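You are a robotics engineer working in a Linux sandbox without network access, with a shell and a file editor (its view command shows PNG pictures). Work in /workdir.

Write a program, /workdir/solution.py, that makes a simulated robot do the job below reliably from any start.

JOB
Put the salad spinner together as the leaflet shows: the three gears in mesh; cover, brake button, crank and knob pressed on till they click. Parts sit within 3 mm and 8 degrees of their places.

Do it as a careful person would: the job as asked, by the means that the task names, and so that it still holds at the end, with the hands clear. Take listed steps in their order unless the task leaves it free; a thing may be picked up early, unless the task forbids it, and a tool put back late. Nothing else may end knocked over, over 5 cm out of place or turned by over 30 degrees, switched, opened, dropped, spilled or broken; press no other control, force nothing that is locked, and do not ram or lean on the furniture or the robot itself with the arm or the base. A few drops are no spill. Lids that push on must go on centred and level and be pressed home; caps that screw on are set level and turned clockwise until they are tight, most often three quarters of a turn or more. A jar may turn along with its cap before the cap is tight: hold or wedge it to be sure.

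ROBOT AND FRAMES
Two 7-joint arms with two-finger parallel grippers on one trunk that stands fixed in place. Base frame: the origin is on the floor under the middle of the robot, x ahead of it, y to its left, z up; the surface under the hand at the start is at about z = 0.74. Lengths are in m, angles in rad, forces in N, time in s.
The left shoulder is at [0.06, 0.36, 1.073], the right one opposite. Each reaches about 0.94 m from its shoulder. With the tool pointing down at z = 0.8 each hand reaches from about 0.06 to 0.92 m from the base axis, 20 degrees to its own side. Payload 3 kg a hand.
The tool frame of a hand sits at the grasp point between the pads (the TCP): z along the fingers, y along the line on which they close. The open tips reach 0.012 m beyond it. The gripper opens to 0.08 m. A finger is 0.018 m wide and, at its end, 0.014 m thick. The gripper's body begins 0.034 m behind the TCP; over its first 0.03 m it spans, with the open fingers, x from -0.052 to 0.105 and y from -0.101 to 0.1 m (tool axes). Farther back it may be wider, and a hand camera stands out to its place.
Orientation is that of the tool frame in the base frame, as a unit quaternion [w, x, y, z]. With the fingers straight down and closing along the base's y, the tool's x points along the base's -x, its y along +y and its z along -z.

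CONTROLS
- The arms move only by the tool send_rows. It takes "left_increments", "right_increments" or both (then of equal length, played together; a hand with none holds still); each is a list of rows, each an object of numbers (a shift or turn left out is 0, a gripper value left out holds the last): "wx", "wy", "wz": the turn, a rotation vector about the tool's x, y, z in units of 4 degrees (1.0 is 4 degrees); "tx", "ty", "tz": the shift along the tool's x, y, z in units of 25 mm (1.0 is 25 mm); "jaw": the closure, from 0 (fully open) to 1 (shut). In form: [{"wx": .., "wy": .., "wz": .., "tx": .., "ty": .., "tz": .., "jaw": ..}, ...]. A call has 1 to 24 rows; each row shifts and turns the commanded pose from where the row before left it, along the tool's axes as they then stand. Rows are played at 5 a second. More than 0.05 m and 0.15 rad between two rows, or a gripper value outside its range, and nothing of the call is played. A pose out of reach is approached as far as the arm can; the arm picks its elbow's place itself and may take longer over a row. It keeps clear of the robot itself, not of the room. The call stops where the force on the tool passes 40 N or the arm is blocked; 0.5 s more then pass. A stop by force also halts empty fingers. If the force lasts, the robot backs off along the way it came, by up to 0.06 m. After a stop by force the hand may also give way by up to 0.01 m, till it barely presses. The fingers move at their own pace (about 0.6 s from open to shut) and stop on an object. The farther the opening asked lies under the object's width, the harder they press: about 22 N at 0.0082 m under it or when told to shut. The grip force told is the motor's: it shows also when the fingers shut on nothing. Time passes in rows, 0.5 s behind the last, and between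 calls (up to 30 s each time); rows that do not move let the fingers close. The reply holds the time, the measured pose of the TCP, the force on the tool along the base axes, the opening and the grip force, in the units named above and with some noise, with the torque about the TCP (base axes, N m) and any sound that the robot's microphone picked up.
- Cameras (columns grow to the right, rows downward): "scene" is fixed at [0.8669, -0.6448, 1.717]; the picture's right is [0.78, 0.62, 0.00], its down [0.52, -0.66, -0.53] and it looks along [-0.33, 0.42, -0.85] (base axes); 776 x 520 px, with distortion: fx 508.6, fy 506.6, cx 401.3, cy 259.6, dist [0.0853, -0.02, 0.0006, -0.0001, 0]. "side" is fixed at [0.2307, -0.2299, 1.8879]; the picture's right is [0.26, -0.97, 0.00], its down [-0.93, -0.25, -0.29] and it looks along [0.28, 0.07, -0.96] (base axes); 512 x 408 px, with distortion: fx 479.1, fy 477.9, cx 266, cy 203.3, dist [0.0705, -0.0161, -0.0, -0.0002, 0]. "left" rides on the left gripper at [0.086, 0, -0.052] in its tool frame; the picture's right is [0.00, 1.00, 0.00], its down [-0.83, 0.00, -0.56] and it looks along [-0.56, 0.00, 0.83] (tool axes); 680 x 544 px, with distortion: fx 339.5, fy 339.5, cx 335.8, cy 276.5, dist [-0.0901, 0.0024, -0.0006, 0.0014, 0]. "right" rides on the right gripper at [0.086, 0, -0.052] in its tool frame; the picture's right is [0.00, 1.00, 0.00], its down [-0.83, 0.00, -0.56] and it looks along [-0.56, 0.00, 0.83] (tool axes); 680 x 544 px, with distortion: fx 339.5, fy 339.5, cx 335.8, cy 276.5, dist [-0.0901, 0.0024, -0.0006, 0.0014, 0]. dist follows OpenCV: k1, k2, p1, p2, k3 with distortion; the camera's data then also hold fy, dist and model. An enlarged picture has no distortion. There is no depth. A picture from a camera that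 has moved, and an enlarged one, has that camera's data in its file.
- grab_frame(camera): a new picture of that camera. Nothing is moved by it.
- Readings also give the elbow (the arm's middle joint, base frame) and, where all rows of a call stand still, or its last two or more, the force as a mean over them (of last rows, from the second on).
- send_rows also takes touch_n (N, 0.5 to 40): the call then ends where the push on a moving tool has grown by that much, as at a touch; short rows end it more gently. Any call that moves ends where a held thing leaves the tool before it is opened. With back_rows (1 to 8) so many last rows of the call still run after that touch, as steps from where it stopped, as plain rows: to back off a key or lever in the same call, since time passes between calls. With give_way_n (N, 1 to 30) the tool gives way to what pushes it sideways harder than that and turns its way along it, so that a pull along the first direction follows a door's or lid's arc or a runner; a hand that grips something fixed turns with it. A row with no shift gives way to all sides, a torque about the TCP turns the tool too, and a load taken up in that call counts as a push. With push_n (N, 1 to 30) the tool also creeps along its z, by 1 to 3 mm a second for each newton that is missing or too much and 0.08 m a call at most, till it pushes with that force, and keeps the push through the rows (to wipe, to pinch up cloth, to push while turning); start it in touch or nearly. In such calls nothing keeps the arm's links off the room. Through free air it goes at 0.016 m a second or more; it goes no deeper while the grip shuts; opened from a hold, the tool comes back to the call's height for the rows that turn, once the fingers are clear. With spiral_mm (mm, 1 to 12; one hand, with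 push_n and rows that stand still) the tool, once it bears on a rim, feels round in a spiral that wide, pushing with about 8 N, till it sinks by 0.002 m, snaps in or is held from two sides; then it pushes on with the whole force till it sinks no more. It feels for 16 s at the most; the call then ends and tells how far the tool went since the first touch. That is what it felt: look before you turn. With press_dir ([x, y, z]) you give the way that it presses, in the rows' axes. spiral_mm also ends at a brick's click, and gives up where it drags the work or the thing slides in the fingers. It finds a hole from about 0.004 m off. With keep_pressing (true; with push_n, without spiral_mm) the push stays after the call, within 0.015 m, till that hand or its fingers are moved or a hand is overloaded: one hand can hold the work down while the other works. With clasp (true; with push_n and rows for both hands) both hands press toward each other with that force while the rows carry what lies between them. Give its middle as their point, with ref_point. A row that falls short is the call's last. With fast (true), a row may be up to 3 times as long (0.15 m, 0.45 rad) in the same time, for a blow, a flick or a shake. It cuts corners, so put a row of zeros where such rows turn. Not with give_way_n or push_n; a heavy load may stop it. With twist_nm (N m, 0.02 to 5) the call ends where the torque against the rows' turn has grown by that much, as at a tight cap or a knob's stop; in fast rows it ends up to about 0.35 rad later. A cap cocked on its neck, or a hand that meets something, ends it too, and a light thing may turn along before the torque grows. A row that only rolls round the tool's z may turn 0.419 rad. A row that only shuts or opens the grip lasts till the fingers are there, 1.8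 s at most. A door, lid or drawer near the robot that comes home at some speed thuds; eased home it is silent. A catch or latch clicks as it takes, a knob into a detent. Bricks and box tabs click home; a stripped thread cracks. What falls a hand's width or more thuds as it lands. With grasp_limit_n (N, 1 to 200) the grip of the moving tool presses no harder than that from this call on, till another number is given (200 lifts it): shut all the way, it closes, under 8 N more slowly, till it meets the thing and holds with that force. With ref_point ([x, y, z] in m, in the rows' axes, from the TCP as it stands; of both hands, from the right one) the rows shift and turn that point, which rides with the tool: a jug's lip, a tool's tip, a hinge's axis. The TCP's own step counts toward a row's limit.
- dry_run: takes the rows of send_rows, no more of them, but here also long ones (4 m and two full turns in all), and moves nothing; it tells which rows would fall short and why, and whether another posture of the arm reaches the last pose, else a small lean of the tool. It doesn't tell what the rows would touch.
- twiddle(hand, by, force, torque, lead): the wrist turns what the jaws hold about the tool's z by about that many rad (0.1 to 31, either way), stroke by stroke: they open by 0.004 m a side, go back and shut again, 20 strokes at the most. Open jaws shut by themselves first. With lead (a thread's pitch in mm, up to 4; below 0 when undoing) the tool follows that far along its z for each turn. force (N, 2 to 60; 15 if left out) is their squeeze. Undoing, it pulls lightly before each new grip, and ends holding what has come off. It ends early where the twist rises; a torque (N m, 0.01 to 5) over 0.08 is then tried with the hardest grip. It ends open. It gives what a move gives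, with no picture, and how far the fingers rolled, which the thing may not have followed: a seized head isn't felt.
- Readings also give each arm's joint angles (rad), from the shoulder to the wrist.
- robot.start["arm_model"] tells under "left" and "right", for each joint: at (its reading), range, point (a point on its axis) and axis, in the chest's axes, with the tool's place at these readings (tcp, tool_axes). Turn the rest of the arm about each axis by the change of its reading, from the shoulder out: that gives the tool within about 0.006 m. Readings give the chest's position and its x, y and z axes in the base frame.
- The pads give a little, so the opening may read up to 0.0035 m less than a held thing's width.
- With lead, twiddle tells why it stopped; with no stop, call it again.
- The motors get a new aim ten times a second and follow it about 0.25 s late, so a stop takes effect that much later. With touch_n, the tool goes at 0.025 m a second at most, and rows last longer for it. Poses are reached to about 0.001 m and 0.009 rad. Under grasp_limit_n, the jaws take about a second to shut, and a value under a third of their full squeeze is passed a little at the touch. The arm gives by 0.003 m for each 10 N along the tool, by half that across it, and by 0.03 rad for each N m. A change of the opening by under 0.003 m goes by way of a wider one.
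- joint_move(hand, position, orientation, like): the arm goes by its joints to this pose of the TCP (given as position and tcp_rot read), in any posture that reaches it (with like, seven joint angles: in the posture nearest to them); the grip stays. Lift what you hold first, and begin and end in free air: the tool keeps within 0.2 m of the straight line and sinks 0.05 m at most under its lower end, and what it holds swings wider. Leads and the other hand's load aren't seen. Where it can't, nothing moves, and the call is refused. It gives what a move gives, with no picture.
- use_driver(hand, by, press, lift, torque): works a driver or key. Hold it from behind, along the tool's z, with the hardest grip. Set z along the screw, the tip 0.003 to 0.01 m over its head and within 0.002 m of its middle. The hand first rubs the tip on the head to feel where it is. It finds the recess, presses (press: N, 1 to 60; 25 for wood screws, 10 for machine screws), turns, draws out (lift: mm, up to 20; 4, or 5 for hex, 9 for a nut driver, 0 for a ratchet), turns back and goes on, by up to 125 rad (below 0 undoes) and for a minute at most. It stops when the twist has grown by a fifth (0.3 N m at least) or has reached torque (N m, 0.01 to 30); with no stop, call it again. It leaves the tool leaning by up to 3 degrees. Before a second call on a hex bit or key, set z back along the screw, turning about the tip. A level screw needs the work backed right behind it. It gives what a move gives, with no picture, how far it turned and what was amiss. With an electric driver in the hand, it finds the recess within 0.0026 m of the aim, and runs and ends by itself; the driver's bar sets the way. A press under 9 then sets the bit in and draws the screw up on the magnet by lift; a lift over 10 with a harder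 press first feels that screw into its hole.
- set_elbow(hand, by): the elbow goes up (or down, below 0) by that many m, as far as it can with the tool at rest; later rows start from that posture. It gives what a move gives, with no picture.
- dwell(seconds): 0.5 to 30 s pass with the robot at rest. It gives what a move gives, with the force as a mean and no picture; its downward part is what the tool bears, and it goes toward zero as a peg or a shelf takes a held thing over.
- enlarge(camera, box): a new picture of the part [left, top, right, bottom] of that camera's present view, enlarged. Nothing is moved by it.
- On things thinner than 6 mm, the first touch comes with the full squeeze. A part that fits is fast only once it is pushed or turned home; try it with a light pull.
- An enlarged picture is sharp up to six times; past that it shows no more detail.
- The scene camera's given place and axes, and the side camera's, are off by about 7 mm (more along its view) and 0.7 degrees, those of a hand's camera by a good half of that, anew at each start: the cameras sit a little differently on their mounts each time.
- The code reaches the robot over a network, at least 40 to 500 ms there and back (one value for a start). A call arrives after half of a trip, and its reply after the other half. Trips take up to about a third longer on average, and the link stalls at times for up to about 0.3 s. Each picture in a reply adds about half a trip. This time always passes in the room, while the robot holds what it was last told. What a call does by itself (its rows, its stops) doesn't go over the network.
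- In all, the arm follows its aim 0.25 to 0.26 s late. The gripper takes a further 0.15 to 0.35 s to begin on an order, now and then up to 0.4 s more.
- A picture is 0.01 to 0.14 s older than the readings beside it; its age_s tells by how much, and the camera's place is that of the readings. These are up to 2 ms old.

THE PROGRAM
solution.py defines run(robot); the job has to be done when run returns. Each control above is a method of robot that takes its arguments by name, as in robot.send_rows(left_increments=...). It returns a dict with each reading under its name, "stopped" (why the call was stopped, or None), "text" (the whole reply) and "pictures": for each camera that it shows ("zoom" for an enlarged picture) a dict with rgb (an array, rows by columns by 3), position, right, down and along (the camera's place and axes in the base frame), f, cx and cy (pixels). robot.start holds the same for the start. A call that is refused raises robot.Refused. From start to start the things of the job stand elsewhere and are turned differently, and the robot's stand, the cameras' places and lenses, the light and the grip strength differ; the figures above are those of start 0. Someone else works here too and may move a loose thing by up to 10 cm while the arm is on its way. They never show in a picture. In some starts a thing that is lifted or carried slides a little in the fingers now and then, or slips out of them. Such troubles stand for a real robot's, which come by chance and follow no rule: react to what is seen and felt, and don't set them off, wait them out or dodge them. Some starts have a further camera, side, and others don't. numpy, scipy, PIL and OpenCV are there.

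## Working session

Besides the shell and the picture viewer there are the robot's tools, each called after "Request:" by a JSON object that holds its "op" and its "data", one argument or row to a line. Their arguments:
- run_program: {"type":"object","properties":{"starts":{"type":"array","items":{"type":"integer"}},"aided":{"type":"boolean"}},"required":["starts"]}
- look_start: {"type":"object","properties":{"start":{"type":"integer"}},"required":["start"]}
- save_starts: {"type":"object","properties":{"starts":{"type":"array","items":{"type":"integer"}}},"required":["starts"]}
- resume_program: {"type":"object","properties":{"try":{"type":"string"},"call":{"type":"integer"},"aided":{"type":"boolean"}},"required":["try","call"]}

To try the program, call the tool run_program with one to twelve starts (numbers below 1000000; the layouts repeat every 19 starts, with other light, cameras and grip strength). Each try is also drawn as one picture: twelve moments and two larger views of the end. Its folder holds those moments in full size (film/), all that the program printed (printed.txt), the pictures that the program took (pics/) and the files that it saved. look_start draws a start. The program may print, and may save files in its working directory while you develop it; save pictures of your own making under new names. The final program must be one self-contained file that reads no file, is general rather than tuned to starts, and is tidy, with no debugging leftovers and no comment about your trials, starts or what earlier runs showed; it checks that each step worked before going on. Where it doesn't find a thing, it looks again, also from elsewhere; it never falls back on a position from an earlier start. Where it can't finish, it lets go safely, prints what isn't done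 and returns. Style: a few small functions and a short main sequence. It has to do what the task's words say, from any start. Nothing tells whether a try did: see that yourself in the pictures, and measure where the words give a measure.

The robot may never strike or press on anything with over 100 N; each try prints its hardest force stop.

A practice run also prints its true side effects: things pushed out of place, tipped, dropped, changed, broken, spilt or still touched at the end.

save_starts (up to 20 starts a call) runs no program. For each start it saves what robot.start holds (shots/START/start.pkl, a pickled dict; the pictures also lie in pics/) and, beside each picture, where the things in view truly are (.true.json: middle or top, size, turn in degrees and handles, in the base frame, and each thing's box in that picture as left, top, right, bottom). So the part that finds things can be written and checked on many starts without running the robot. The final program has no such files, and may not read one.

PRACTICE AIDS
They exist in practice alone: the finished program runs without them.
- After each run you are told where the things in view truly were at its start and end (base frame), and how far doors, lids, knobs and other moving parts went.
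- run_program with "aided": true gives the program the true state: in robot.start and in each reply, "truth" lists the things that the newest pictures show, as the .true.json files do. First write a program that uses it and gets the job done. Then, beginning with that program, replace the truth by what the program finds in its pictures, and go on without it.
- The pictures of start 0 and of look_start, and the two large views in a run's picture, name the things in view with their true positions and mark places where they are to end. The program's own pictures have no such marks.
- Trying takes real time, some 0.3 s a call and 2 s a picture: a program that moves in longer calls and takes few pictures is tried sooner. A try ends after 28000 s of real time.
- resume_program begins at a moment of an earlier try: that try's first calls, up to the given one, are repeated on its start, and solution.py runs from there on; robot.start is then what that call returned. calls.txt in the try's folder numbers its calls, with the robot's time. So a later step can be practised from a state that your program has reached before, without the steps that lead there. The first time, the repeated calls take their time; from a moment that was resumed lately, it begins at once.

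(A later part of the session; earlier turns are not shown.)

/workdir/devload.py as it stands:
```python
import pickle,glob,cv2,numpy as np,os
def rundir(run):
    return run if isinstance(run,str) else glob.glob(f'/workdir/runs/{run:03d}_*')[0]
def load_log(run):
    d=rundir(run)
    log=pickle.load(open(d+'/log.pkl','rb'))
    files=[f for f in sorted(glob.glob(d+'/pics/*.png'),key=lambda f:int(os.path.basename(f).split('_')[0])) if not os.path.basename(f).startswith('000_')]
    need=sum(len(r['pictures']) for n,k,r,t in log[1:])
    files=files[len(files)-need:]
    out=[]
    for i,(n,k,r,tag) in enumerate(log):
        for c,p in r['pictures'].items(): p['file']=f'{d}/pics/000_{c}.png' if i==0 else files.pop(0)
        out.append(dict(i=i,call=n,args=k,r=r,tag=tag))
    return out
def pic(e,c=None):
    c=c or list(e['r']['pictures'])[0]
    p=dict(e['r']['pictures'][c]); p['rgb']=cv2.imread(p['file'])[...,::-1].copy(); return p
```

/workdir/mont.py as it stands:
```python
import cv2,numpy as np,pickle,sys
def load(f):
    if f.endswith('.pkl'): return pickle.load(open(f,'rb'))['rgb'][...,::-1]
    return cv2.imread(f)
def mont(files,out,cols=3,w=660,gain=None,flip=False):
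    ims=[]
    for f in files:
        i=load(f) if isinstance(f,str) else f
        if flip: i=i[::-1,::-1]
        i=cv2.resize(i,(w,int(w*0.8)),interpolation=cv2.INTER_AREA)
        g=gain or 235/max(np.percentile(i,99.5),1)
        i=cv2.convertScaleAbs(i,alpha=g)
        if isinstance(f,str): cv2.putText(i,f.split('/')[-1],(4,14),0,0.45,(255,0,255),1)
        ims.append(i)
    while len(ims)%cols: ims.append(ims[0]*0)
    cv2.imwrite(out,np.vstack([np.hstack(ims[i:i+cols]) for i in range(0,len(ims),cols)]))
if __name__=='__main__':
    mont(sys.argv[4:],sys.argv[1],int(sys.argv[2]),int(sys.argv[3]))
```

Request:
{"op": "run_program", "data": {
  "starts": [3],
  "aided": true
}}

```text
start 3: the program ran to its end; ended at 742 s after 496 calls; force stops 0; side effects: none; picture: runs/006_start3/film.png
truly, at the start (base frame, m): spinner bowl middle [0.546, -0.044, 0.784], turned -89.0 degrees; spinner basket middle [0.584, 0.362, 0.786], turned -132.0 degrees; drive disc middle [0.584, 0.141, 0.775], turned -90.0 degrees; spinner lid middle [0.575, -0.237, 0.768], turned -90.0 degrees; small gear middle [0.412, 0.449, 0.744], turned -47.0 degrees; idler gear middle [0.385, 0.397, 0.745], turned 89.0 degrees; large gear middle [0.451, 0.133, 0.772], turned -144.0 degrees; gear cover middle [0.645, -0.428, 0.771], turned 104.0 degrees; brake button middle [0.696, -0.287, 0.751], turned -25.0 degrees; spinner crank middle [0.363, -0.033, 0.753], turned 19.0 degrees; spinner knob middle [0.518, -0.522, 0.754], turned -57.0 degrees; prep board middle [0.534, 0.231, 0.746], turned -90.0 degrees; prep board middle [0.533, -0.316, 0.746], turned -90.0 degrees; spinner leaflet middle [0.828, -0.062, 0.873], turned -89.0 degrees
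truly, at the end (base frame, m): spinner bowl middle [0.545, -0.042, 0.784], turned -93.0 degrees; spinner basket middle [0.545, -0.042, 0.782], turned -156.0 degrees; drive disc middle [0.545, -0.042, 0.829], turned -95.0 degrees; spinner lid middle [0.545, -0.041, 0.838], turned -95.0 degrees; small gear middle [0.545, -0.042, 0.847], turned -95.0 degrees; idler gear middle [0.562, -0.059, 0.847], turned 85.0 degrees; large gear middle [0.541, -0.087, 0.862], turned 175.0 degrees; gear cover middle [0.542, -0.069, 0.851], turned -95.0 degrees; brake button middle [0.55, 0.012, 0.843], turned 33.0 degrees; spinner crank middle [0.56, -0.103, 0.869], turned -93.0 degrees; spinner knob middle [0.55, -0.123, 0.889], turned -65.0 degrees; prep board middle [0.533, -0.316, 0.746], turned -90.0 degrees; prep board middle [0.534, 0.231, 0.746], turned -90.0 degrees
7] open 0.0232 None []
   press off [ 0.86 -0.76 -4.61] yaw 0.1 F [-0.32 -0.29 -0.13] open 0.0232 None []
   press off [ 0.86 -0.56 -5.81] yaw 0.1 F [-0.2  -0.26 -0.28] open 0.0232 None []
   press off [-0.14 -0.46 -6.81] yaw 0.1 F [-0.05 -0.22 -0.12] open 0.0232 None []
   press off [ 0.56 -0.26 -7.31] yaw 0.1 F [-0.05 -0.13 -0.15] open 0.0232 None []
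   press off [ 0.36 -0.46 -8.81] yaw 0.1 F [ 0.09  0.17 -0.04] open 0.0232 None []
   press off [ 0.36 -0.46 -8.71] yaw 0.1 F [ 0.32 -0.35  0.1 ] open 0.0232 None []
   press off [  0.56  -0.36 -10.21] yaw 0.1 F [ 0.   -0.13 -0.25] open 0.0232 None []
   press off [  0.56  -0.36 -11.81] yaw 0.1 F [-0.14  0.19 -0.4 ] open 0.0232 None []
   press off [  0.96   0.04 -12.21] yaw 0.1 F [ 0.04  0.54 -0.3 ] open 0.0232 None []
   press off [  0.86   0.14 -13.31] yaw 0.1 F [ 0.33  0.09 -0.15] open 0.0232 None []
   press off [  0.76   0.04 -13.91] yaw 0.1 F [-0.42  0.14  1.01] open 0.0232 None []
   press off [  0.96   0.24 -14.31] yaw 0.1 F [-0.91 -0.46  4.34] open 0.0232 None []
   press off [  1.26   0.44 -14.31] yaw 0.1 F [-0.33  0.    4.59] open 0.0232 None []
   press off [  1.76   0.84 -14.31] yaw 0.1 F [-0.77 -0.51  6.11] open 0.0232 None []
   press off [  1.86   0.74 -14.51] yaw -0.1 F [-0.62  0.47  7.73] open 0.0232 None []
   press off [  2.16   0.74 -14.61] yaw 0.1 F [-0.54 -0.11  8.85] open 0.0232 None []
   press off [  2.56   1.04 -14.81] yaw -0.1 F [-0.73  0.54  9.7 ] open 0.0232 None []
   press off [  2.66   1.24 -14.91] yaw -0.1 F [-0.22 -0.27 11.57] open 0.0232 None []
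   press off [  2.86   1.54 -14.91] yaw -0.1 F [-0.67 -0.33 13.93] open 0.0232 None []
   press off [  3.06   1.34 -15.01] yaw -0.1 F [-0.29  0.27 15.43] open 0.0232 None []
   eased off [  2.46   0.64 -14.71] yaw -0.1 F [1.1 1.7 7.6] open 0.0232 None []
   opened off [  2.36   0.34 -15.51] yaw -0.1 F [ 0.02 -0.08  1.15] open 0.0294 None []
measure knob [ 551.26 -121.56  874.76] yaw -65.1 tilt 3.69 0.4
  rel to base [35.11  3.09 -6.68] yaw 26.6 tilt 2.35
    disc moved [0.16 0.28 0.  ] yaw 2.3 tilt 0.01 0.53
    lid moved [-1.12 -0.46 -0.11] yaw -0.5 tilt 0.13 0.76
    small gear moved [-0.3   0.39 -0.01] yaw 1.3 tilt 0.05 0.32
    idler gear moved [ 0.27  0.61 -0.01] yaw 0.4 tilt 0.01 0.28
    large gear moved [ 0.01 -0.18  0.  ] yaw -0.2 tilt 0.02 0.35
    cover moved [-0.19 -0.11  0.  ] yaw 0.2 tilt 0.02 0.23
    button moved [-0.62 -0.11 -0.02] yaw 1.2 tilt 0.02 0.89
    crank moved [-0.23 -0.5   0.  ] yaw -0.8 tilt 0.01 0.31
```

```bash
cd /workdir; cut -c1-170 runs/006_start3/printed.txt | head -330
```

```text
calib left [-1.78  1.87 -0.18] [-0.08  0.38 -0.01] [583.91 141.2  752.11] yaw -91.2 tilt 0.11 0.89617443 0.178381279
calib right [-0.92 -0.54  5.07] [-0.03  0.27  0.37] [ 575.07 -237.25  751.75] yaw -89.8 tilt 0.05 0.8948644 0.28882554400000005
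measure bowl [546.31 -43.48 740.1 ] yaw -92.0 tilt 0.50 0.69
===== basket None
measure basket [584.29 362.16 753.43] yaw -131.7 tilt 0.39 0.79
grasp err [-0.1  -0.16 -0.03] [ 0.5 -0.1 -0.1]
opening 0.0209 5] | right_mean force: [-0.12, -0.11, -0.01] | right_ft_torque: [0.0, 0.0, -0.01] | right_opening: 0.0799 | right_finger_force: 0.1 | right_joint angles: [
weight [-0.43 -0.01 -0.56]
in hand [-0.61 -0.05 -0.38] yaw 0.8 tilt 0.52 0.78 opening 0.0209
pre err [-0.54 -0.02 -0.15] [-0.46 -0.3   0.26]
   touch off [0.26 0.08 1.05] yaw 0.3 F [-0.3  0.  -0.4] open 0.0209 stopped in row 17 (left hand): the force on the tool changed by as much as was asked; the commanded p
clock: 115.5
left_position: [0.5464, -0.0438, 0.8067]
left_tcp_rot: [-0.002, 0.28, 0.96, -0.002]
left_wrist_force: [-0.3, 0.0, -0.4]
left_ft_torque: [0.0, 0.01, 0.0]
left_opening: 0.0209
left_finger_force: 33.6
left_joint angles: [0.342, 0.677, 0.363, 1.873, -0.363, 0.66, 0.354]
left_elbow: [0.2925, 0.2423, 1.2707]
right_position: [0.3491, -0.4987, 1.0507]
right_tcp_rot: [0.0, 0.001, 1.0, -0.001]
right_wrist_force: [-0.1, 0.7, 0.5]
right_ft_torque: [-0.02, 0.0, -0.03]
right_opening: 0.0799
right_finger_force: 0.1
right_joint angles: [-0.461, -0.716, 0.012, 2.777, 0.007, 1.08, -0.452]
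right_elbow: [-0.0689, -0.2986, 1.3683]
left joints allow a turn about the tool's z of: [4.363, -2.443]
chest position: [0.0, 0.0001, 1.073]
chest axes: [[1.0, 0.0, 0.0], [0.0, 1.0, 0.0], [0.0, 0.0, 1.0]]
stopped in row 17 (left hand): the force on the tool changed by as much as was asked; the commanded pose now lies on the row's line, as far along as the tool got
   opened off [-0.24  0.28  1.05] yaw 0.3 F [ 0.14 -0.22  0.42] open 0.027 None []
measure basket [545.49 -42.85 749.21] yaw -152.4 tilt 0.41 0.76
  rel to base [-0.67 -0.89  9.1 ] yaw -60.5 tilt 0.11
    bowl moved [-0.35 -0.66  0.01] yaw -0.0 tilt 0.16 0.55
===== disc None
measure disc [584.2  141.18 752.01] yaw -91.1 tilt 0.01 0.86
grasp err [-0.11 -0.28 -0.11] [ 1.  -0.4 -0.5]
opening 0.0125 
weight [ 0.33  0.04 -0.39]
in hand [0.34 0.34 0.1 ] yaw -0.6 tilt 0.22 0.78 opening 0.0125
pre err [ 0.13 -0.58  0.5 ] [-0.16 -0.15 -0.26]
   touch off [-0.07 -0.68 -0.7 ] yaw -0.3 F [-0.1  0.4  1. ] open 0.0125 None []
   opened off [-0.17 -0.48 -1.8 ] yaw 0.2 F [0.06 0.02 0.64] open 0.0174 None []
measure disc [545.77 -43.61 805.81] yaw -92.0 tilt 0.19 0.85
  rel to base [ 0.2   0.42 56.61] yaw 60.4 tilt 0.22
    bowl moved [0.28 0.61 0.05] yaw 0.3 tilt 0.17 0.75
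===== lid None
measure disc [545.85 -43.86 806.29] yaw -90.9 tilt 0.35 0.87
measure lid [ 575.04 -237.49  751.55] yaw -89.7 tilt 0.11 0.89
grasp err [ 0.29  0.12 -0.05] [0.1 0.5 1. ]
opening 0.021 
weight [ 0.3  -0.05 -0.86]
in hand [-0.39 -0.18  0.26] yaw -0.8 tilt 0.12 0.86 opening 0.021
pre err [ 0.82  0.14 -0.38] [ 0.2  -0.26  0.05]
   touch off [ 0.62  0.34 -0.88] yaw 0.1 F [-1.7 -0.4  1.8] open 0.021 stopped in row 24 (right hand): the force on the tool changed by as much as was asked; the commande
   opened off [ 0.62  0.34 -0.88] yaw 0.1 F [-0.06 -0.09 -0.06] open 0.0268 None []
measure lid [546.89 -43.3  821.89] yaw -90.7 tilt 0.10 0.87
  rel to base [-0.54  0.95 15.61] yaw 0.3 tilt 0.44
    disc moved [ 0.05  0.08 -0.  ] yaw -2.9 tilt 0.05 0.89
===== small gear None
measure small gear [411.67 448.88 740.87] yaw -46.9 tilt 1.11 0.76
grasp err [ 0.27  0.31 -0.76] [ 0.2 -0.6  0.4]
opening 0.0241 
weight [-0.02  0.03  0.09]
in hand [-0.    0.66 -0.76] yaw 0.1 tilt 0.77 0.93 opening 0.0241
base lid [0.15 0.16 0.17] yaw -0.1 tilt 0.08 0.84
pre err [0.89 0.28 0.15] [0.18 0.14 0.28]
   touch off [1.19 0.08 0.55] yaw 0.3 F [ 0.3  0.  -0.5] open 0.0241 stopped in row 16 (left hand): the force on the tool changed by as much as was asked; the commanded p
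   opened off [1.19 0.08 0.65] yaw 0.3 F [ 0.19  0.07 -0.16] open 0.0298 None []
measure small gear [548.03 -42.98 842.83] yaw -90.0 tilt 1.88 0.45
  rel to base [-0.49  0.98 20.76] yaw 0.7 tilt 1.86
    disc moved [-0.5   0.1   0.02] yaw 1.1 tilt 0.04 0.91
    lid moved [-0.23  0.13 -0.05] yaw 0.1 tilt 0.11 0.83
===== idler gear None
measure idler gear [385.48 396.88 740.27] yaw 89.4 tilt 0.34 0.87
grasp err [-0.21 -0.01  0.13] [-0.7  0.6  0.3]
opening 0.0288 
weight [-0.24  0.24 -0.06]
in hand [0.4  0.32 0.  ] yaw -0.2 tilt 0.47 0.88 opening 0.0288
base lid [0.53 0.15 0.14] yaw -0.1 tilt 0.10 0.74
pre err [-0.73 -0.64 -0.77] [ 0.03 -0.03 -0.04]
   touch off [-1.03  0.36  0.03] yaw -0.0 F [ 0.3 -0.2  1. ] open 0.0288 stopped in row 17 (left hand): the force on the tool changed by as much as was asked; the command
   opened off [-1.03  0.26  0.03] yaw -0.0 F [ 0.18 -0.01  0.4 ] open 0.0346 None []
measure idler gear [565.64 -60.43 842.25] yaw 88.1 tilt 1.14 0.77
  rel to base [16.45 18.5  20.1 ] yaw 178.9 tilt 1.06
    disc moved [-0.11  0.09  0.01] yaw 2.6 tilt 0.04 0.66
    lid moved [ 0.25 -0.34  0.05] yaw -1.1 tilt 0.05 0.82
    small gear moved [-0.3  -0.08 -0.  ] yaw 0.7 tilt 0.03 0.33
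===== large gear None
measure large gear [451.29 133.04 752.01] yaw -143.4 tilt 0.24 0.79
grasp err [-0.37  0.33  0.69] [-0.4 -0.1 -0.6]
opening 0.012 
weight [-0.22  0.13 -0.27]
in hand [-0.34 -0.28  0.39] yaw 0.1 tilt 0.26 0.83 opening 0.012
base lid [0.12 0.55 0.15] yaw -0.2 tilt 0.05 0.79
pre err [-0.4  -0.38  0.41] [ 0.   -0.19  0.4 ]
   touch off [-0.1  -0.48  0.21] yaw 0.4 F [ 0.1  0.  -0.4] open 0.012 stopped in row 17 (left hand): the force on the tool changed by as much as was asked; the commanded
   opened off [-0.1  -0.38  0.21] yaw 0.3 F [-0.12  0.1   0.19] open 0.0181 None []
measure large gear [545.62 -90.15 842.43] yaw 178.1 tilt 0.73 0.8
  rel to base [46.07 -0.3  20.04] yaw -89.9 tilt 0.71
    disc moved [-0.15  0.24  0.01] yaw -0.8 tilt 0.03 0.66
    lid moved [-0.24 -0.46  0.02] yaw 0.1 tilt 0.07 0.84
    small gear moved [-0.3   0.01 -0.01] yaw 0.4 tilt 0.01 0.29
    idler gear moved [-0.08  0.27 -0.01] yaw -0.6 tilt 0.01 0.67
===== cover None
measure cover [ 645.02 -428.18  752.06] yaw 104.0 tilt 0.11 0.65
grasp err [ 0.    0.09 -0.24] [-0.2  0.9 -0.3]
opening 0.0249 
weight [ 0.14  0.16 -0.51]
in hand [ 0.23  0.07 -0.12] yaw -0.0 tilt 0.29 0.75 opening 0.0249
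base lid [ 0.05  0.21 -0.29] yaw -0.1 tilt 0.16 0.76
pre err [-0.33  0.17 -0.13] [-0.02  0.26  0.27]
   touch off [-0.43 -0.23 -0.13] yaw 0.2 F [-0.2 -0.3  2.1] open 0.0249 None []
   press off [-0.43 -0.13 -0.13] yaw 0.2 F [-1.67 -0.8   4.8 ] open 0.0249 None []
   press off [-0.43 -0.13 -0.13] yaw 0.2 F [-1.98 -1.59  6.55] open 0.0249 None []
   press off [-0.43 -0.13 -0.13] yaw 0.2 F [-0.04 -2.01  8.56] open 0.0249 None []
   press off [-0.43 -0.13 -0.13] yaw 0.2 F [-1.12 -2.31 10.52] open 0.0249 None []
   press off [-0.23  0.27 -0.13] yaw 0.2 F [-2.52 -4.66 13.16] open 0.0249 None []
   press off [-0.23  0.17 -0.03] yaw 0.2 F [-2.56 -3.95 15.17] open 0.0249 None []
   press off [-0.23  0.17 -0.03] yaw 0.2 F [-5.23 -3.77 17.21] open 0.0249 None []
   press off [-0.23  0.17 -0.03] yaw 0.2 F [-2.93 -4.19 17.45] open 0.0249 None []
   press off [-0.23  0.17 -0.03] yaw 0.2 F [-4.46 -5.23 21.19] open 0.0249 None []
   press off [-0.13  0.17 -0.13] yaw 0.2 F [-5.14 -5.78 23.59] open 0.0249 None []
   press off [-0.13  0.17 -0.13] yaw 0.2 F [-6.17 -6.48 25.8 ] open 0.0249 None []
   press off [-0.13  0.17 -0.13] yaw 0.2 F [-6.5  -7.02 28.37] open 0.0249 None []
   press off [-0.13  0.17 -0.13] yaw 0.2 F [-7.55 -7.17 30.03] open 0.0249 None []
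   press off [-0.03  0.17 -0.13] yaw 0.2 F [-8.16 -7.63 32.26] open 0.0249 None []
   press off [-0.03  0.27 -0.13] yaw 0.2 F [-8.89 -8.16 34.29] open 0.0249 None []
   press off [ 0.07  0.27 -0.33] yaw 0.2 F [-9.66 -8.85 35.88] open 0.0249 None []
   eased off [-0.03  0.27 -0.33] yaw 0.2 F [-1.7 -3.7 13.5] open 0.0249 None []
   opened off [-0.23  0.27 -0.33] yaw 0.3 F [ 0.1  -0.02  0.46] open 0.0292 None []
measure cover [545.98 -71.19 831.6 ] yaw -91.7 tilt 0.21 0.68
  rel to base [27.31 -0.35  9.46] yaw 0.3 tilt 0.23
    disc moved [-0.51  0.12  0.  ] yaw -0.8 tilt 0.01 0.66
    lid moved [-0.72 -0.49 -0.11] yaw 0.1 tilt 0.13 0.87
    small gear moved [ 0.69 -0.82  0.03] yaw -1.0 tilt 0.04 0.42
    idler gear moved [ 0.77  0.66 -0.03] yaw -0.4 tilt 0.03 0.8
    large gear moved [ 0.33 -0.85 -0.02] yaw 0.7 tilt 0.05 0.46
===== button None
measure button [ 696.09 -287.15  739.65] yaw -28.6 tilt 0.29 0.86
grasp err [ 0.6  -0.81 -0.75] [ 0.3  0.2 -0.6]
opening 0.0207 
weight [0.26 0.31 0.12]
in hand [ 0.88 -1.09  0.15] yaw -0.9 tilt 1.04 0.81 opening 0.0207
base lid [ 0.31  0.19 -0.02] yaw -0.0 tilt 0.09 0.81
pre err [ 0.9   0.5  -0.56] [-0.1   0.28  0.25]
   touch off [0.9  0.2  5.94] yaw 0.2 F [-0.7 -0.9  0.6] open 0.0207 stopped in row 8 (right hand): the force on the tool changed by as much as was asked; the commanded p
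   press off [1.1  0.5  5.94] yaw 0.3 F [-1.79 -1.92  2.53] open 0.0207 None []
   press off [0.7  0.4  3.84] yaw 0.3 F [-0.8  -1.02  0.  ] open 0.0207 None []
   press off [0.7  0.5  3.04] yaw 0.2 F [-0.78 -0.88  0.  ] open 0.0207 None []
   press off [0.6  0.3  1.84] yaw 0.2 F [-0.5  -0.5   0.39] open 0.0207 None []
   press off [0.7  0.2  1.14] yaw 0.2 F [-0.07 -0.2   0.3 ] open 0.0207 None []
   press off [0.4  0.4  0.24] yaw 0.3 F [-1.68 -2.51  1.51] open 0.0207 None []
   press off [0.3  0.3  0.24] yaw 0.3 F [-0.72 -0.71  2.53] open 0.0207 None []
   press off [0.4  0.3  0.24] yaw 0.2 F [-1.49 -1.43  4.53] open 0.0207 None []
   press off [0.4  0.6  0.24] yaw 0.2 F [-1.35 -3.91  6.55] open 0.0207 None []
   press off [0.3  0.4  0.24] yaw 0.2 F [-0.7  -2.94  8.54] open 0.0207 None []
   press off [1.   1.1  0.24] yaw 0.3 F [-4.   -3.73 11.11] open 0.0207 None []
   press off [1.   1.1  0.24] yaw 0.3 F [-4.46 -3.91 12.67] open 0.0207 None []
   press off [0.9  1.2  0.24] yaw 0.2 F [-2.72 -4.11 14.27] open 0.0207 None []
   press off [1.   1.4  0.24] yaw 0.2 F [-3.36 -4.32 16.66] open 0.0207 None []
   press off [1.   1.6  0.14] yaw 0.2 F [-3.64 -4.23 17.91] open 0.0207 None []
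   press off [1.   1.4  0.04] yaw 0.2 F [-3.99 -3.95 19.91] open 0.0207 None []
   press off [1.   1.4  0.04] yaw 0.2 F [-4.16 -4.13 21.65] open 0.0207 None []
   press off [1.3  1.9  0.04] yaw 0.2 F [-5.13 -4.46 25.19] open 0.0207 None []
   press off [1.3  1.9  0.04] yaw 0.2 F [-4.8  -4.21 25.42] open 0.0207 None []
   press off [ 1.5   2.8  -0.16] yaw 0.2 F [-5.59 -3.82 27.17] open 0.0207 None []
   press off [ 1.6   2.8  -0.26] yaw 0.2 F [-5.7  -3.55 29.26] open 0.0207 None []
   press off [ 1.8   3.1  -0.26] yaw 0.2 F [-5.94 -4.08 30.88] open 0.0207 None []
   press off [2.4  3.8  0.04] yaw 0.2 F [-6.43 -3.55 32.78] open 0.0207 None []
   press off [ 2.3   3.6  -0.76] yaw 0.2 F [-6.49 -3.31 33.96] open 0.0207 None []
   eased off [ 1.7   2.3  -1.06] yaw 0.2 F [-1.2  0.3 15.3] open 0.0207 None []
   opened off [ 1.5   2.3  -1.16] yaw 0.2 F [-0.23  0.11  0.32] open 0.027 None []
measure button [550.36  13.1  831.8 ] yaw 29.5 tilt 1.26 0.82
  rel to base [-56.68   1.54   9.84] yaw 121.3 tilt 1.25
    disc moved [-0.56 -0.61  0.  ] yaw -1.7 tilt 0.01 0.69
    lid moved [-0.6  -0.78 -0.01] yaw -0.1 tilt 0.03 0.32
    small gear moved [-0.33  0.34 -0.02] yaw 1.3 tilt 0.05 0.33
    idler gear moved [-0.15  0.11 -0.  ] yaw 1.7 tilt 0.03 0.32
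    large gear moved [ 0.01 -0.02  0.  ] yaw 0.3 tilt 0.01 0.26
    cover moved [-0.15 -0.5   0.01] yaw 0.3 tilt 0.03 0.25
===== crank None
measure crank [346.86 -38.27 739.95] yaw 19.4 tilt 0.12 0.92
grasp err [0.15 0.04 0.25] [ 0.1 -0.2 -0.4]
opening 0.0208 
weight [ 0.13 -0.26 -0.3 ]
in hand [-0.16 -0.02 -0.08] yaw -0.1 tilt 0.13 0.93 opening 0.0208
base large gear [ 0.06 -0.08 -0.01] yaw 0.7 tilt 0.02 0.31
pre err [-0.29  0.85 -1.04] [0.04 0.01 0.08]
   touch off [-0.39  0.05 10.66] yaw 0.1 F [ 0.  -0.3  0.4] open 0.0208 stopped in row 8 (right hand): the force on the tool changed by as much as was asked; the commande
   press off [-0.39  0.15 10.66] yaw 0.1 F [-0.39 -0.51  2.3 ] open 0.0208 None []
   press off [-0.19  0.25 10.56] yaw 0.1 F [-0.67 -0.35  4.22] open 0.0208 None []
   press off [ 0.11  0.55 10.46] yaw 0.1 F [-0.9  -0.96  6.33] open 0.0208 None []
   press off [-0.19  1.15 10.36] yaw 0.1 F [-0.07 -1.17  8.12] open 0.0208 None []
   press off [-0.29  1.15 10.36] yaw 0.1 F [0.36 0.21 9.58] open 0.0208 None []
   press off [-0.09  1.25 10.26] yaw 0.2 F [-0.63 -0.57 12.39] open 0.0208 None []
   press off [ 0.11  1.35 10.26] yaw 0.2 F [-0.19 -0.24 13.76] open 0.0208 None []
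   press off [1.01 1.35 9.96] yaw 0.2 F [-1.93 -0.81 16.52] open 0.0208 None []
   press off [1.41 1.65 9.96] yaw 0.2 F [-1.05 -1.14 17.82] open 0.0208 None []
   press off [ 1.61  2.05 10.06] yaw 0.2 F [-0.47 -1.81 19.76] open 0.0208 None []
   press off [ 1.61  2.25 10.06] yaw 0.2 F [-0.12 -0.85 19.37] open 0.0208 None []
   press off [ 1.51  2.35 10.06] yaw 0.2 F [ 0.17 -0.65 21.38] open 0.0208 None []
   press off [1.61 2.45 9.96] yaw 0.2 F [-0.19 -1.06 23.74] open 0.0208 None []
   press off [1.81 2.55 9.96] yaw 0.2 F [-0.54 -1.37 25.48] open 0.0208 None []
   press off [2.01 2.55 9.96] yaw 0.2 F [-1.28 -0.37 29.27] open 0.0208 None []
   press off [2.41 2.45 9.96] yaw 0.2 F [-1.16 -0.33 30.73] open 0.0208 None []
   press off [2.51 2.55 9.86] yaw 0.2 F [-0.4  -1.09 32.95] open 0.0208 None []
   press off [2.51 2.95 9.66] yaw 0.2 F [-0.78 -1.51 34.7 ] open 0.0208 None []
   press off [2.61 3.05 9.66] yaw 0.2 F [-0.43 -1.33 34.51] open 0.0208 None []
   press off [2.91 3.25 9.66] yaw 0.2 F [-0.88 -1.65 36.52] open 0.0208 None []
   eased off [2.41 2.85 9.86] yaw 0.1 F [ 0.5  0.7 17.3] open 0.0208 None []
   opened off [ 2.11  2.65 10.16] yaw 0.2 F [0.11 0.11 0.26] open 0.0264 None []
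measure crank [548.43 -86.45 881.84] yaw -90.8 tilt 1.46 0.34
  rel to base [-2.79 -3.09 39.43] yaw 89.4 tilt 1.81
    disc moved [ 0.01 -0.09  0.  ] yaw 0.8 tilt 0.01 0.54
    lid moved [-0.61 -0.89 -0.01] yaw -0.2 tilt 0.07 0.37
    small gear moved [-0.48  0.38 -0.02] yaw 0.6 tilt 0.03 0.32
    idler gear moved [ 0.22  0.49 -0.01] yaw 0.7 tilt 0.02 0.27
    large gear moved [ 0.14 -0.41 -0.01] yaw -0.0 tilt 0.01 0.27
    cover moved [-0.31  0.04  0.  ] yaw -0.0 tilt 0.02 0.26
    button moved [-0.75  0.23 -0.02] yaw 0.8 tilt 0.04 0.87
===== knob None
measure knob [ 518.04 -521.92  739.6 ] yaw -56.5 tilt 0.31 0.76
grasp err [-0.14  0.21  0.1 ] [ 0.6  0.3 -1.3]
opening 0.0232 
weight [-0.12  0.16  0.06]
in hand [-0.32 -0.08  0.2 ] yaw 0.8 tilt 0.49 0.67 opening 0.0232
base crank [ 0.01  0.69 -0.01] yaw -1.0 tilt 0.02 0.28
pre err [-0.24  0.34  0.99] [-0.2  -0.08  0.05]
   touch off [-0.14 -0.36 -1.51] yaw 0.1 F [0.3 0.  0.4] open 0.0232 None []
   press off [-0.34 -0.36 -2.61] yaw 0.1 F [ 0.47  0.4  -0.02] open 0.0232 None []
   press off [-0.04 -0.66 -3.71] yaw 0.1 F [-0.08  0.04 -0.27] open 0.0232 None []
   press off [ 0.86 -0.76 -4.61] yaw 0.1 F [-0.32 -0.29 -0.13] open 0.0232 None []
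   press off [ 0.86 -0.56 -5.81] yaw 0.1 F [-0.2  -0.26 -0.28] open 0.0232 None []
   press off [-0.14 -0.46 -6.81] yaw 0.1 F [-0.05 -0.22 -0.12] open 0.0232 None []
   press off [ 0.56 -0.26 -7.31] yaw 0.1 F [-0.05 -0.13 -0.15] open 0.0232 None []
   press off [ 0.36 -0.46 -8.81] yaw 0.1 F [ 0.09  0.17 -0.04] open 0.0232 None []
   press off [ 0.36 -0.46 -8.71] yaw 0.1 F [ 0.32 -0.35  0.1 ] open 0.0232 None []
   press off [  0.56  -0.36 -10.21] yaw 0.1 F [ 0.   -0.13 -0.25] open 0.0232 None []
   press off [  0.56  -0.36 -11.81] yaw 0.1 F [-0.14  0.19 -0.4 ] open 0.0232 None []
   press off [  0.96   0.04 -12.21] yaw 0.1 F [ 0.04  0.54 -0.3 ] open 0.0232 None []
   press off [  0.86   0.14 -13.31] yaw 0.1 F [ 0.33  0.09 -0.15] open 0.0232 None []
   press off [  0.76   0.04 -13.91] yaw 0.1 F [-0.42  0.14  1.01] open 0.0232 None []
   press off [  0.96   0.24 -14.31] yaw 0.1 F [-0.91 -0.46  4.34] open 0.0232 None []
   press off [  1.26   0.44 -14.31] yaw 0.1 F [-0.33  0.    4.59] open 0.0232 None []
   press off [  1.76   0.84 -14.31] yaw 0.1 F [-0.77 -0.51  6.11] open 0.0232 None []
   press off [  1.86   0.74 -14.51] yaw -0.1 F [-0.62  0.47  7.73] open 0.0232 None []
   press off [  2.16   0.74 -14.61] yaw 0.1 F [-0.54 -0.11  8.85] open 0.0232 None []
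   press off [  2.56   1.04 -14.81] yaw -0.1 F [-0.73  0.54  9.7 ] open 0.0232 None []
   press off [  2.66   1.24 -14.91] yaw -0.1 F [-0.22 -0.27 11.57] open 0.0232 None []
   press off [  2.86   1.54 -14.91] yaw -0.1 F [-0.67 -0.33 13.93] open 0.0232 None []
   press off [  3.06   1.34 -15.01] yaw -0.1 F [-0.29  0.27 15.43] open 0.0232 None []
   eased off [  2.46   0.64 -14.71] yaw -0.1 F [1.1 1.7 7.6] open 0.0232 None []
   opened off [  2.36   0.34 -15.51] yaw -0.1 F [ 0.02 -0.08  1.15] open 0.0294 None []
measure knob [ 551.26 -121.56  874.76] yaw -65.1 tilt 3.69 0.4
  rel to base [35.11  3.09 -6.68] yaw 26.6 tilt 2.35
    disc moved [0.16 0.28 0.  ] yaw 2.3 tilt 0.01 0.53
    lid moved [-1.12 -0.46 -0.11] yaw -0.5 tilt 0.13 0.76
    small gear moved [-0.3   0.39 -0.01] yaw 1.3 tilt 0.05 0.32
    idler gear moved [ 0.27  0.61 -0.01] yaw 0.4 tilt 0.01 0.28
    large gear moved [ 0.01 -0.18  0.  ] yaw -0.2 tilt 0.02 0.35
    cover moved [-0.19 -0.11  0.  ] yaw 0.2 tilt 0.02 0.23
    button moved [-0.62 -0.11 -0.02] yaw 1.2 tilt 0.02 0.89
    crank moved [-0.23 -0.5   0.  ] yaw -0.8 tilt 0.01 0.31
```

View /workdir/runs/006_start3/film.png

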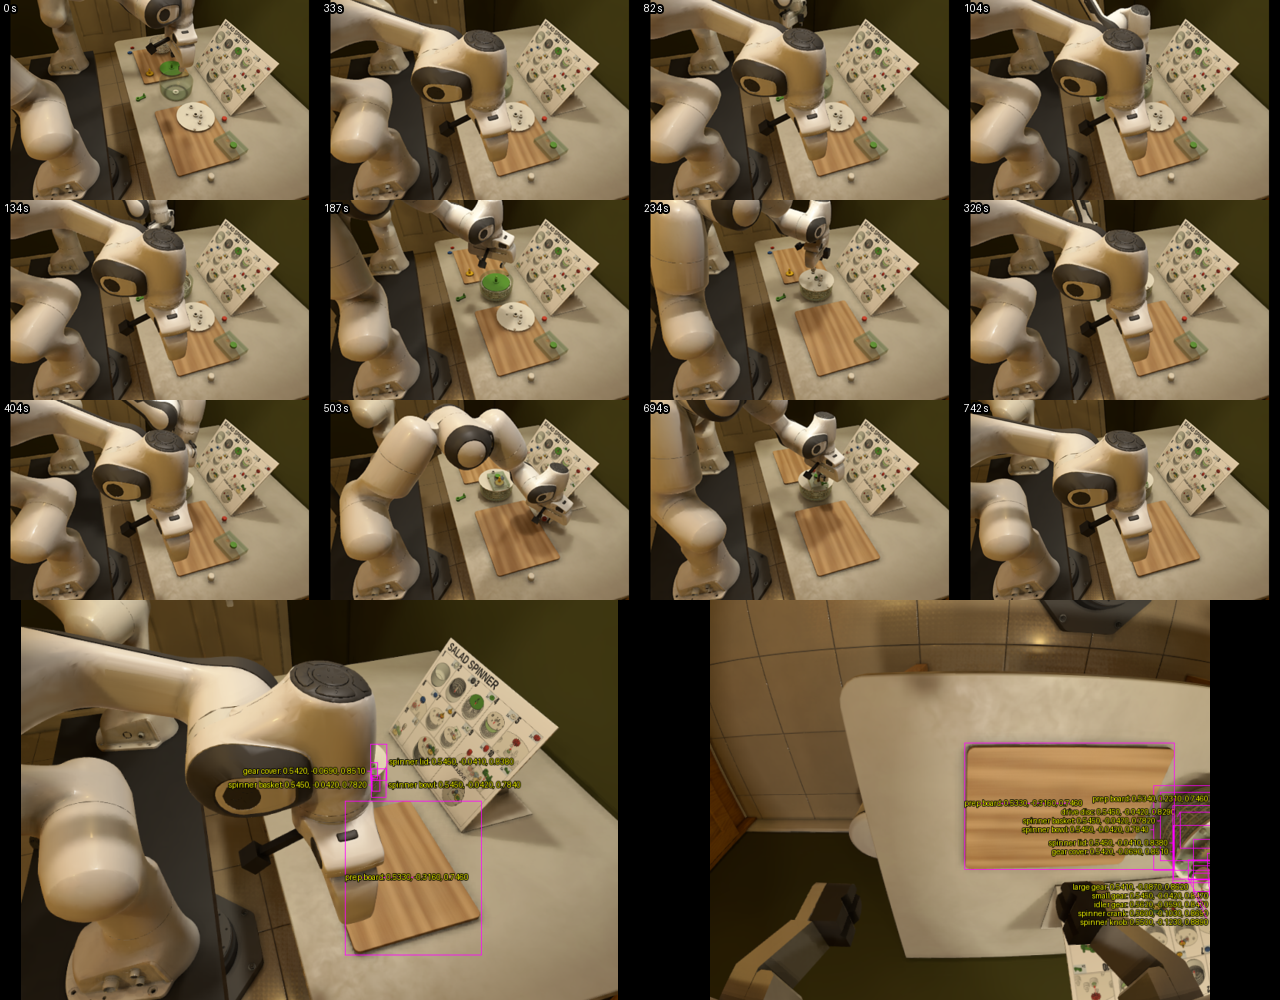

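```bash
cd /workdir; python3 - <<'E'
from devload import *
from mont import mont
A=load_log(6)
keys=set()
for e in A:
    r=e['r']; keys|=set(r)
    ex=[l for l in r.get('text','').split('\n') if not l.startswith(('left_','right_','clock','chest','left joints','right joints'))]
    if ex and e['call']!='enlarge': print(e['i'],e['call'],r.get('clock'),[x[:200] for x in ex])
print(keys)
print([ (e['i'],e['tag']) for e in A if e['tag']])
E
```

```text
61 send_rows 115.5 ["stopped in row 17 (left hand): the force on the tool changed by as much as was asked; the commanded pose now lies on the row's line, as far along as the tool got"]
136 send_rows 228.0 ["stopped in row 24 (right hand): the force on the tool changed by as much as was asked; the commanded pose now lies on the row's line, as far along as the tool got"]
176 send_rows 287.6 ["stopped in row 16 (left hand): the force on the tool changed by as much as was asked; the commanded pose now lies on the row's line, as far along as the tool got"]
214 send_rows 342.8 ["stopped in row 17 (left hand): the force on the tool changed by as much as was asked; the commanded pose now lies on the row's line, as far along as the tool got"]
252 send_rows 393.1 ["stopped in row 17 (left hand): the force on the tool changed by as much as was asked; the commanded pose now lies on the row's line, as far along as the tool got"]
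286 send_rows 450.4 ['heard: snap']
341 send_rows 523.2 ["stopped in row 8 (right hand): the force on the tool changed by as much as was asked; the commanded pose now lies on the row's line, as far along as the tool got"]
347 send_rows 530.7 ['heard: snap']
401 send_rows 605.4 ["stopped in row 8 (right hand): the force on the tool changed by as much as was asked; the commanded pose now lies on the row's line, as far along as the tool got"]
479 send_rows 716.4 ['heard: pop']
485 send_rows 724.3 ['heard: snap']
{'2.08 times; it has an f, cx and cy of its own', 'left_ft_torque', 'right_joint angles', 'right_finger_force', '2.17 times; it has an f, cx and cy of its own', 'right_ft_torque', '1.50 times; it has an f, cx and cy of its own', '1.71 times; it has an f, cx and cy of its own', '5.46 times; it has an f, cx and cy of its own', '1.53 times; it has an f, cx and cy of its own', '3.52 times; it has an f, cx and cy of its own', '1.95 times; it has an f, cx and cy of its own', '3.65 times; it has an f, cx and cy of its own', '1.58 times; it has an f, cx and cy of its own', '2.22 times; it has an f, cx and cy of its own', '1.94 times; it has an f, cx and cy of its own', 'left_elbow', '2.15 times; it has an f, cx and cy of its own', 'left_wrist_force', 'right_position', '1.42 times; it has an f, cx and cy of its own', 'heard', 'left_tcp_rot', "left joints allow a turn about the tool's z of", '2.01 times; it has an f, cx and cy of its own', '3.59 times; it has an f, cx and cy of its own', '1.65 times; it has an f, cx and cy of its own', '5.97 times; it has an f, cx and cy of its own', 'right_tcp_rot', "right joints allow a turn about the tool's z of", 'stopped in row 17 (left hand)', '4.02 times; it has an f, cx and cy of its own', '3.63 times; it has an f, cx and cy of its own',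 '3.56 times; it has an f, cx and cy of its own', 'truth', '1.55 times; it has an f, cx and cy of its own', 'clock', '5.99 times; it has an f, cx and cy of its own', 'left_finger_force', '0.77 times; it has an f, cx and cy of its own', '1.78 times; it has an f, cx and cy of its own', '1.87 times; it has an f, cx and cy of its own', '5.94 times; it has an f, cx and cy of its own', 'stopped in row 24 (right hand)', 'right_opening', 'left_position', '2.16 times; it has an f, cx and cy of its own', 'chest axes', 'pictures', 'left_opening', '5.53 times; it has an f, cx and cy of its own', '2.00 times; it has an f, cx and cy of its own', 'stopped', 'right_elbow', 'chest position', '2.09 times; it has an f, cx and cy of its own', '1.70 times; it has an f, cx and cy of its own', '1.62 times; it has an f, cx and cy of its own', '5.54 times; it has an f, cx and cy of its own', '5.50 times; it has an f, cx and cy of its own', 'left_joint angles', 'stopped in row 16 (left hand)', '2.10 times; it has an f, cx and cy of its own', '2.84 times; it has an f, cx and cy of its own', 'right_mean force', '1.96 times; it has an f, cx and cy of its own', '2.72 times; it has an f, cx and cy of its own', '3.57 times; it has an f, cx and cy of its own', 'arm_model', 'left_mean force', '3.03 times; it has an f, cx and cy of its own', '1.59 times; it has an f, cx and cy of its own', '5.64 times; it has an f, cx and cy of its own', '3.54 times; it has an f, cx and cy of its own', '1.76 times; it has an f, cx and cy of its own', 'text', '2.14 times; it has an f, cx and cy of its own', '3.50 times; it has an f, cx and cy of its own', 'stopped in row 8 (right hand)', 'right_wrist_force'}
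[(3, 'disc'), (5, 'disc'), (7, 'disc'), (10, 'disc'), (13, 'disc'), (18, 'lid'), (20, 'lid'), (22, 'lid'), (25, 'lid'), (28, 'lid'), (34, 'bowl'), (36, 'bowl'), (39, 'basket'), (41, 'basket'), (55, 'held basket'), (67, 'basket'), (69, 'basket'), (71, 'lid'), (74, 'disc'), (76, 'disc'), (89, 'held disc'), (101, 'disc'), (103, 'disc'), (105, 'lid'), (110, 'disc'), (112, 'disc'), (115, 'lid'), (117, 'lid'), (130, 'held lid'), (142, 'lid'), (144, 'lid'), (146, 'lid'), (151, 'small gear'), (153, 'small gear'), (169, 'held small gear'), (170, 'base lid'), (182, 'small gear'), (184, 'small gear'), (186, 'lid'), (189, 'idler gear'), (191, 'idler gear'), (207, 'held idler gear'), (208, 'base lid'), (220, 'idler gear'), (222, 'idler gear'), (224, 'lid'), (227, 'large gear'), (229, 'large gear'), (245, 'held large gear'), (246, 'base lid'), (258, 'large gear'), (260, 'large gear'), (262, 'lid'), (267, 'cover'), (269, 'cover'), (282, 'held cover'), (283, 'base lid'), (309, 'cover'), (311, 'cover'), (313, 'lid'), (316, 'button'), (318, 'button'), (334, 'held button'), (335, 'base lid'), (372, 'button'), (374, 'button'), (376, 'lid'), (379, 'crank'), (381, 'crank'), (394, 'held crank'), (395, 'base large gear'), (429, 'crank'), (431, 'crank'), (433, 'lid'), (436, 'knob'), (438, 'knob'), (454, 'held knob'), (455, 'base crank'), (490, 'knob'), (492, 'knob'), (494, 'lid')]
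```

```bash
cd /workdir; python3 - <<'E'
from devload import *
from mont import mont
A=load_log(6)
for i in (284,285,286,287,346,347,478,479,485): print(i,A[i]['call'],{k:(len(v) if isinstance(v,list) else v) for k,v in A[i]['args'].items()},A[i]['r'].get('heard'),A[i]['r']['right_wrist_force'],A[i]['r']['right_position'])
mont([pic(A[i])['rgb'][...,::-1] for i in (55,89,130,169,170,207,245,246,282,283,334,335,394,395,454,455,184,260,313,494)],'v/a.png',5,400)
E
```

```text
284 send_rows {'right_increments': 3} None [-0.5, -0.8, -1.7] [0.547, -0.0602, 0.9016]
285 send_rows {'right_increments': 1} None [0.2, -0.5, -0.4] [0.5463, -0.0592, 0.9012]
286 send_rows {'right_increments': 24, 'touch_n': 4} snap [-0.2, -0.3, 2.1] [0.5462, -0.0596, 0.8712]
287 send_rows {'right_increments': 3} None [-1.9, -0.8, 5.1] [0.5462, -0.0595, 0.8712]
346 send_rows {'right_increments': 3} None [-0.2, -0.4, 1.3] [0.5495, 0.0112, 0.8526]
347 send_rows {'right_increments': 3} snap [-1.3, -2.6, 0.1] [0.5492, 0.0114, 0.8517]
478 send_rows {'right_increments': 3} None [0.7, -0.4, 8.7] [0.5492, -0.1221, 0.8945]
479 send_rows {'right_increments': 3} pop [-1.9, 0.4, 10.3] [0.5495, -0.1221, 0.8944]
485 send_rows {'right_increments': 1} snap [0.3, 0.0, 0.1] [0.5497, -0.1225, 0.8935]
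```

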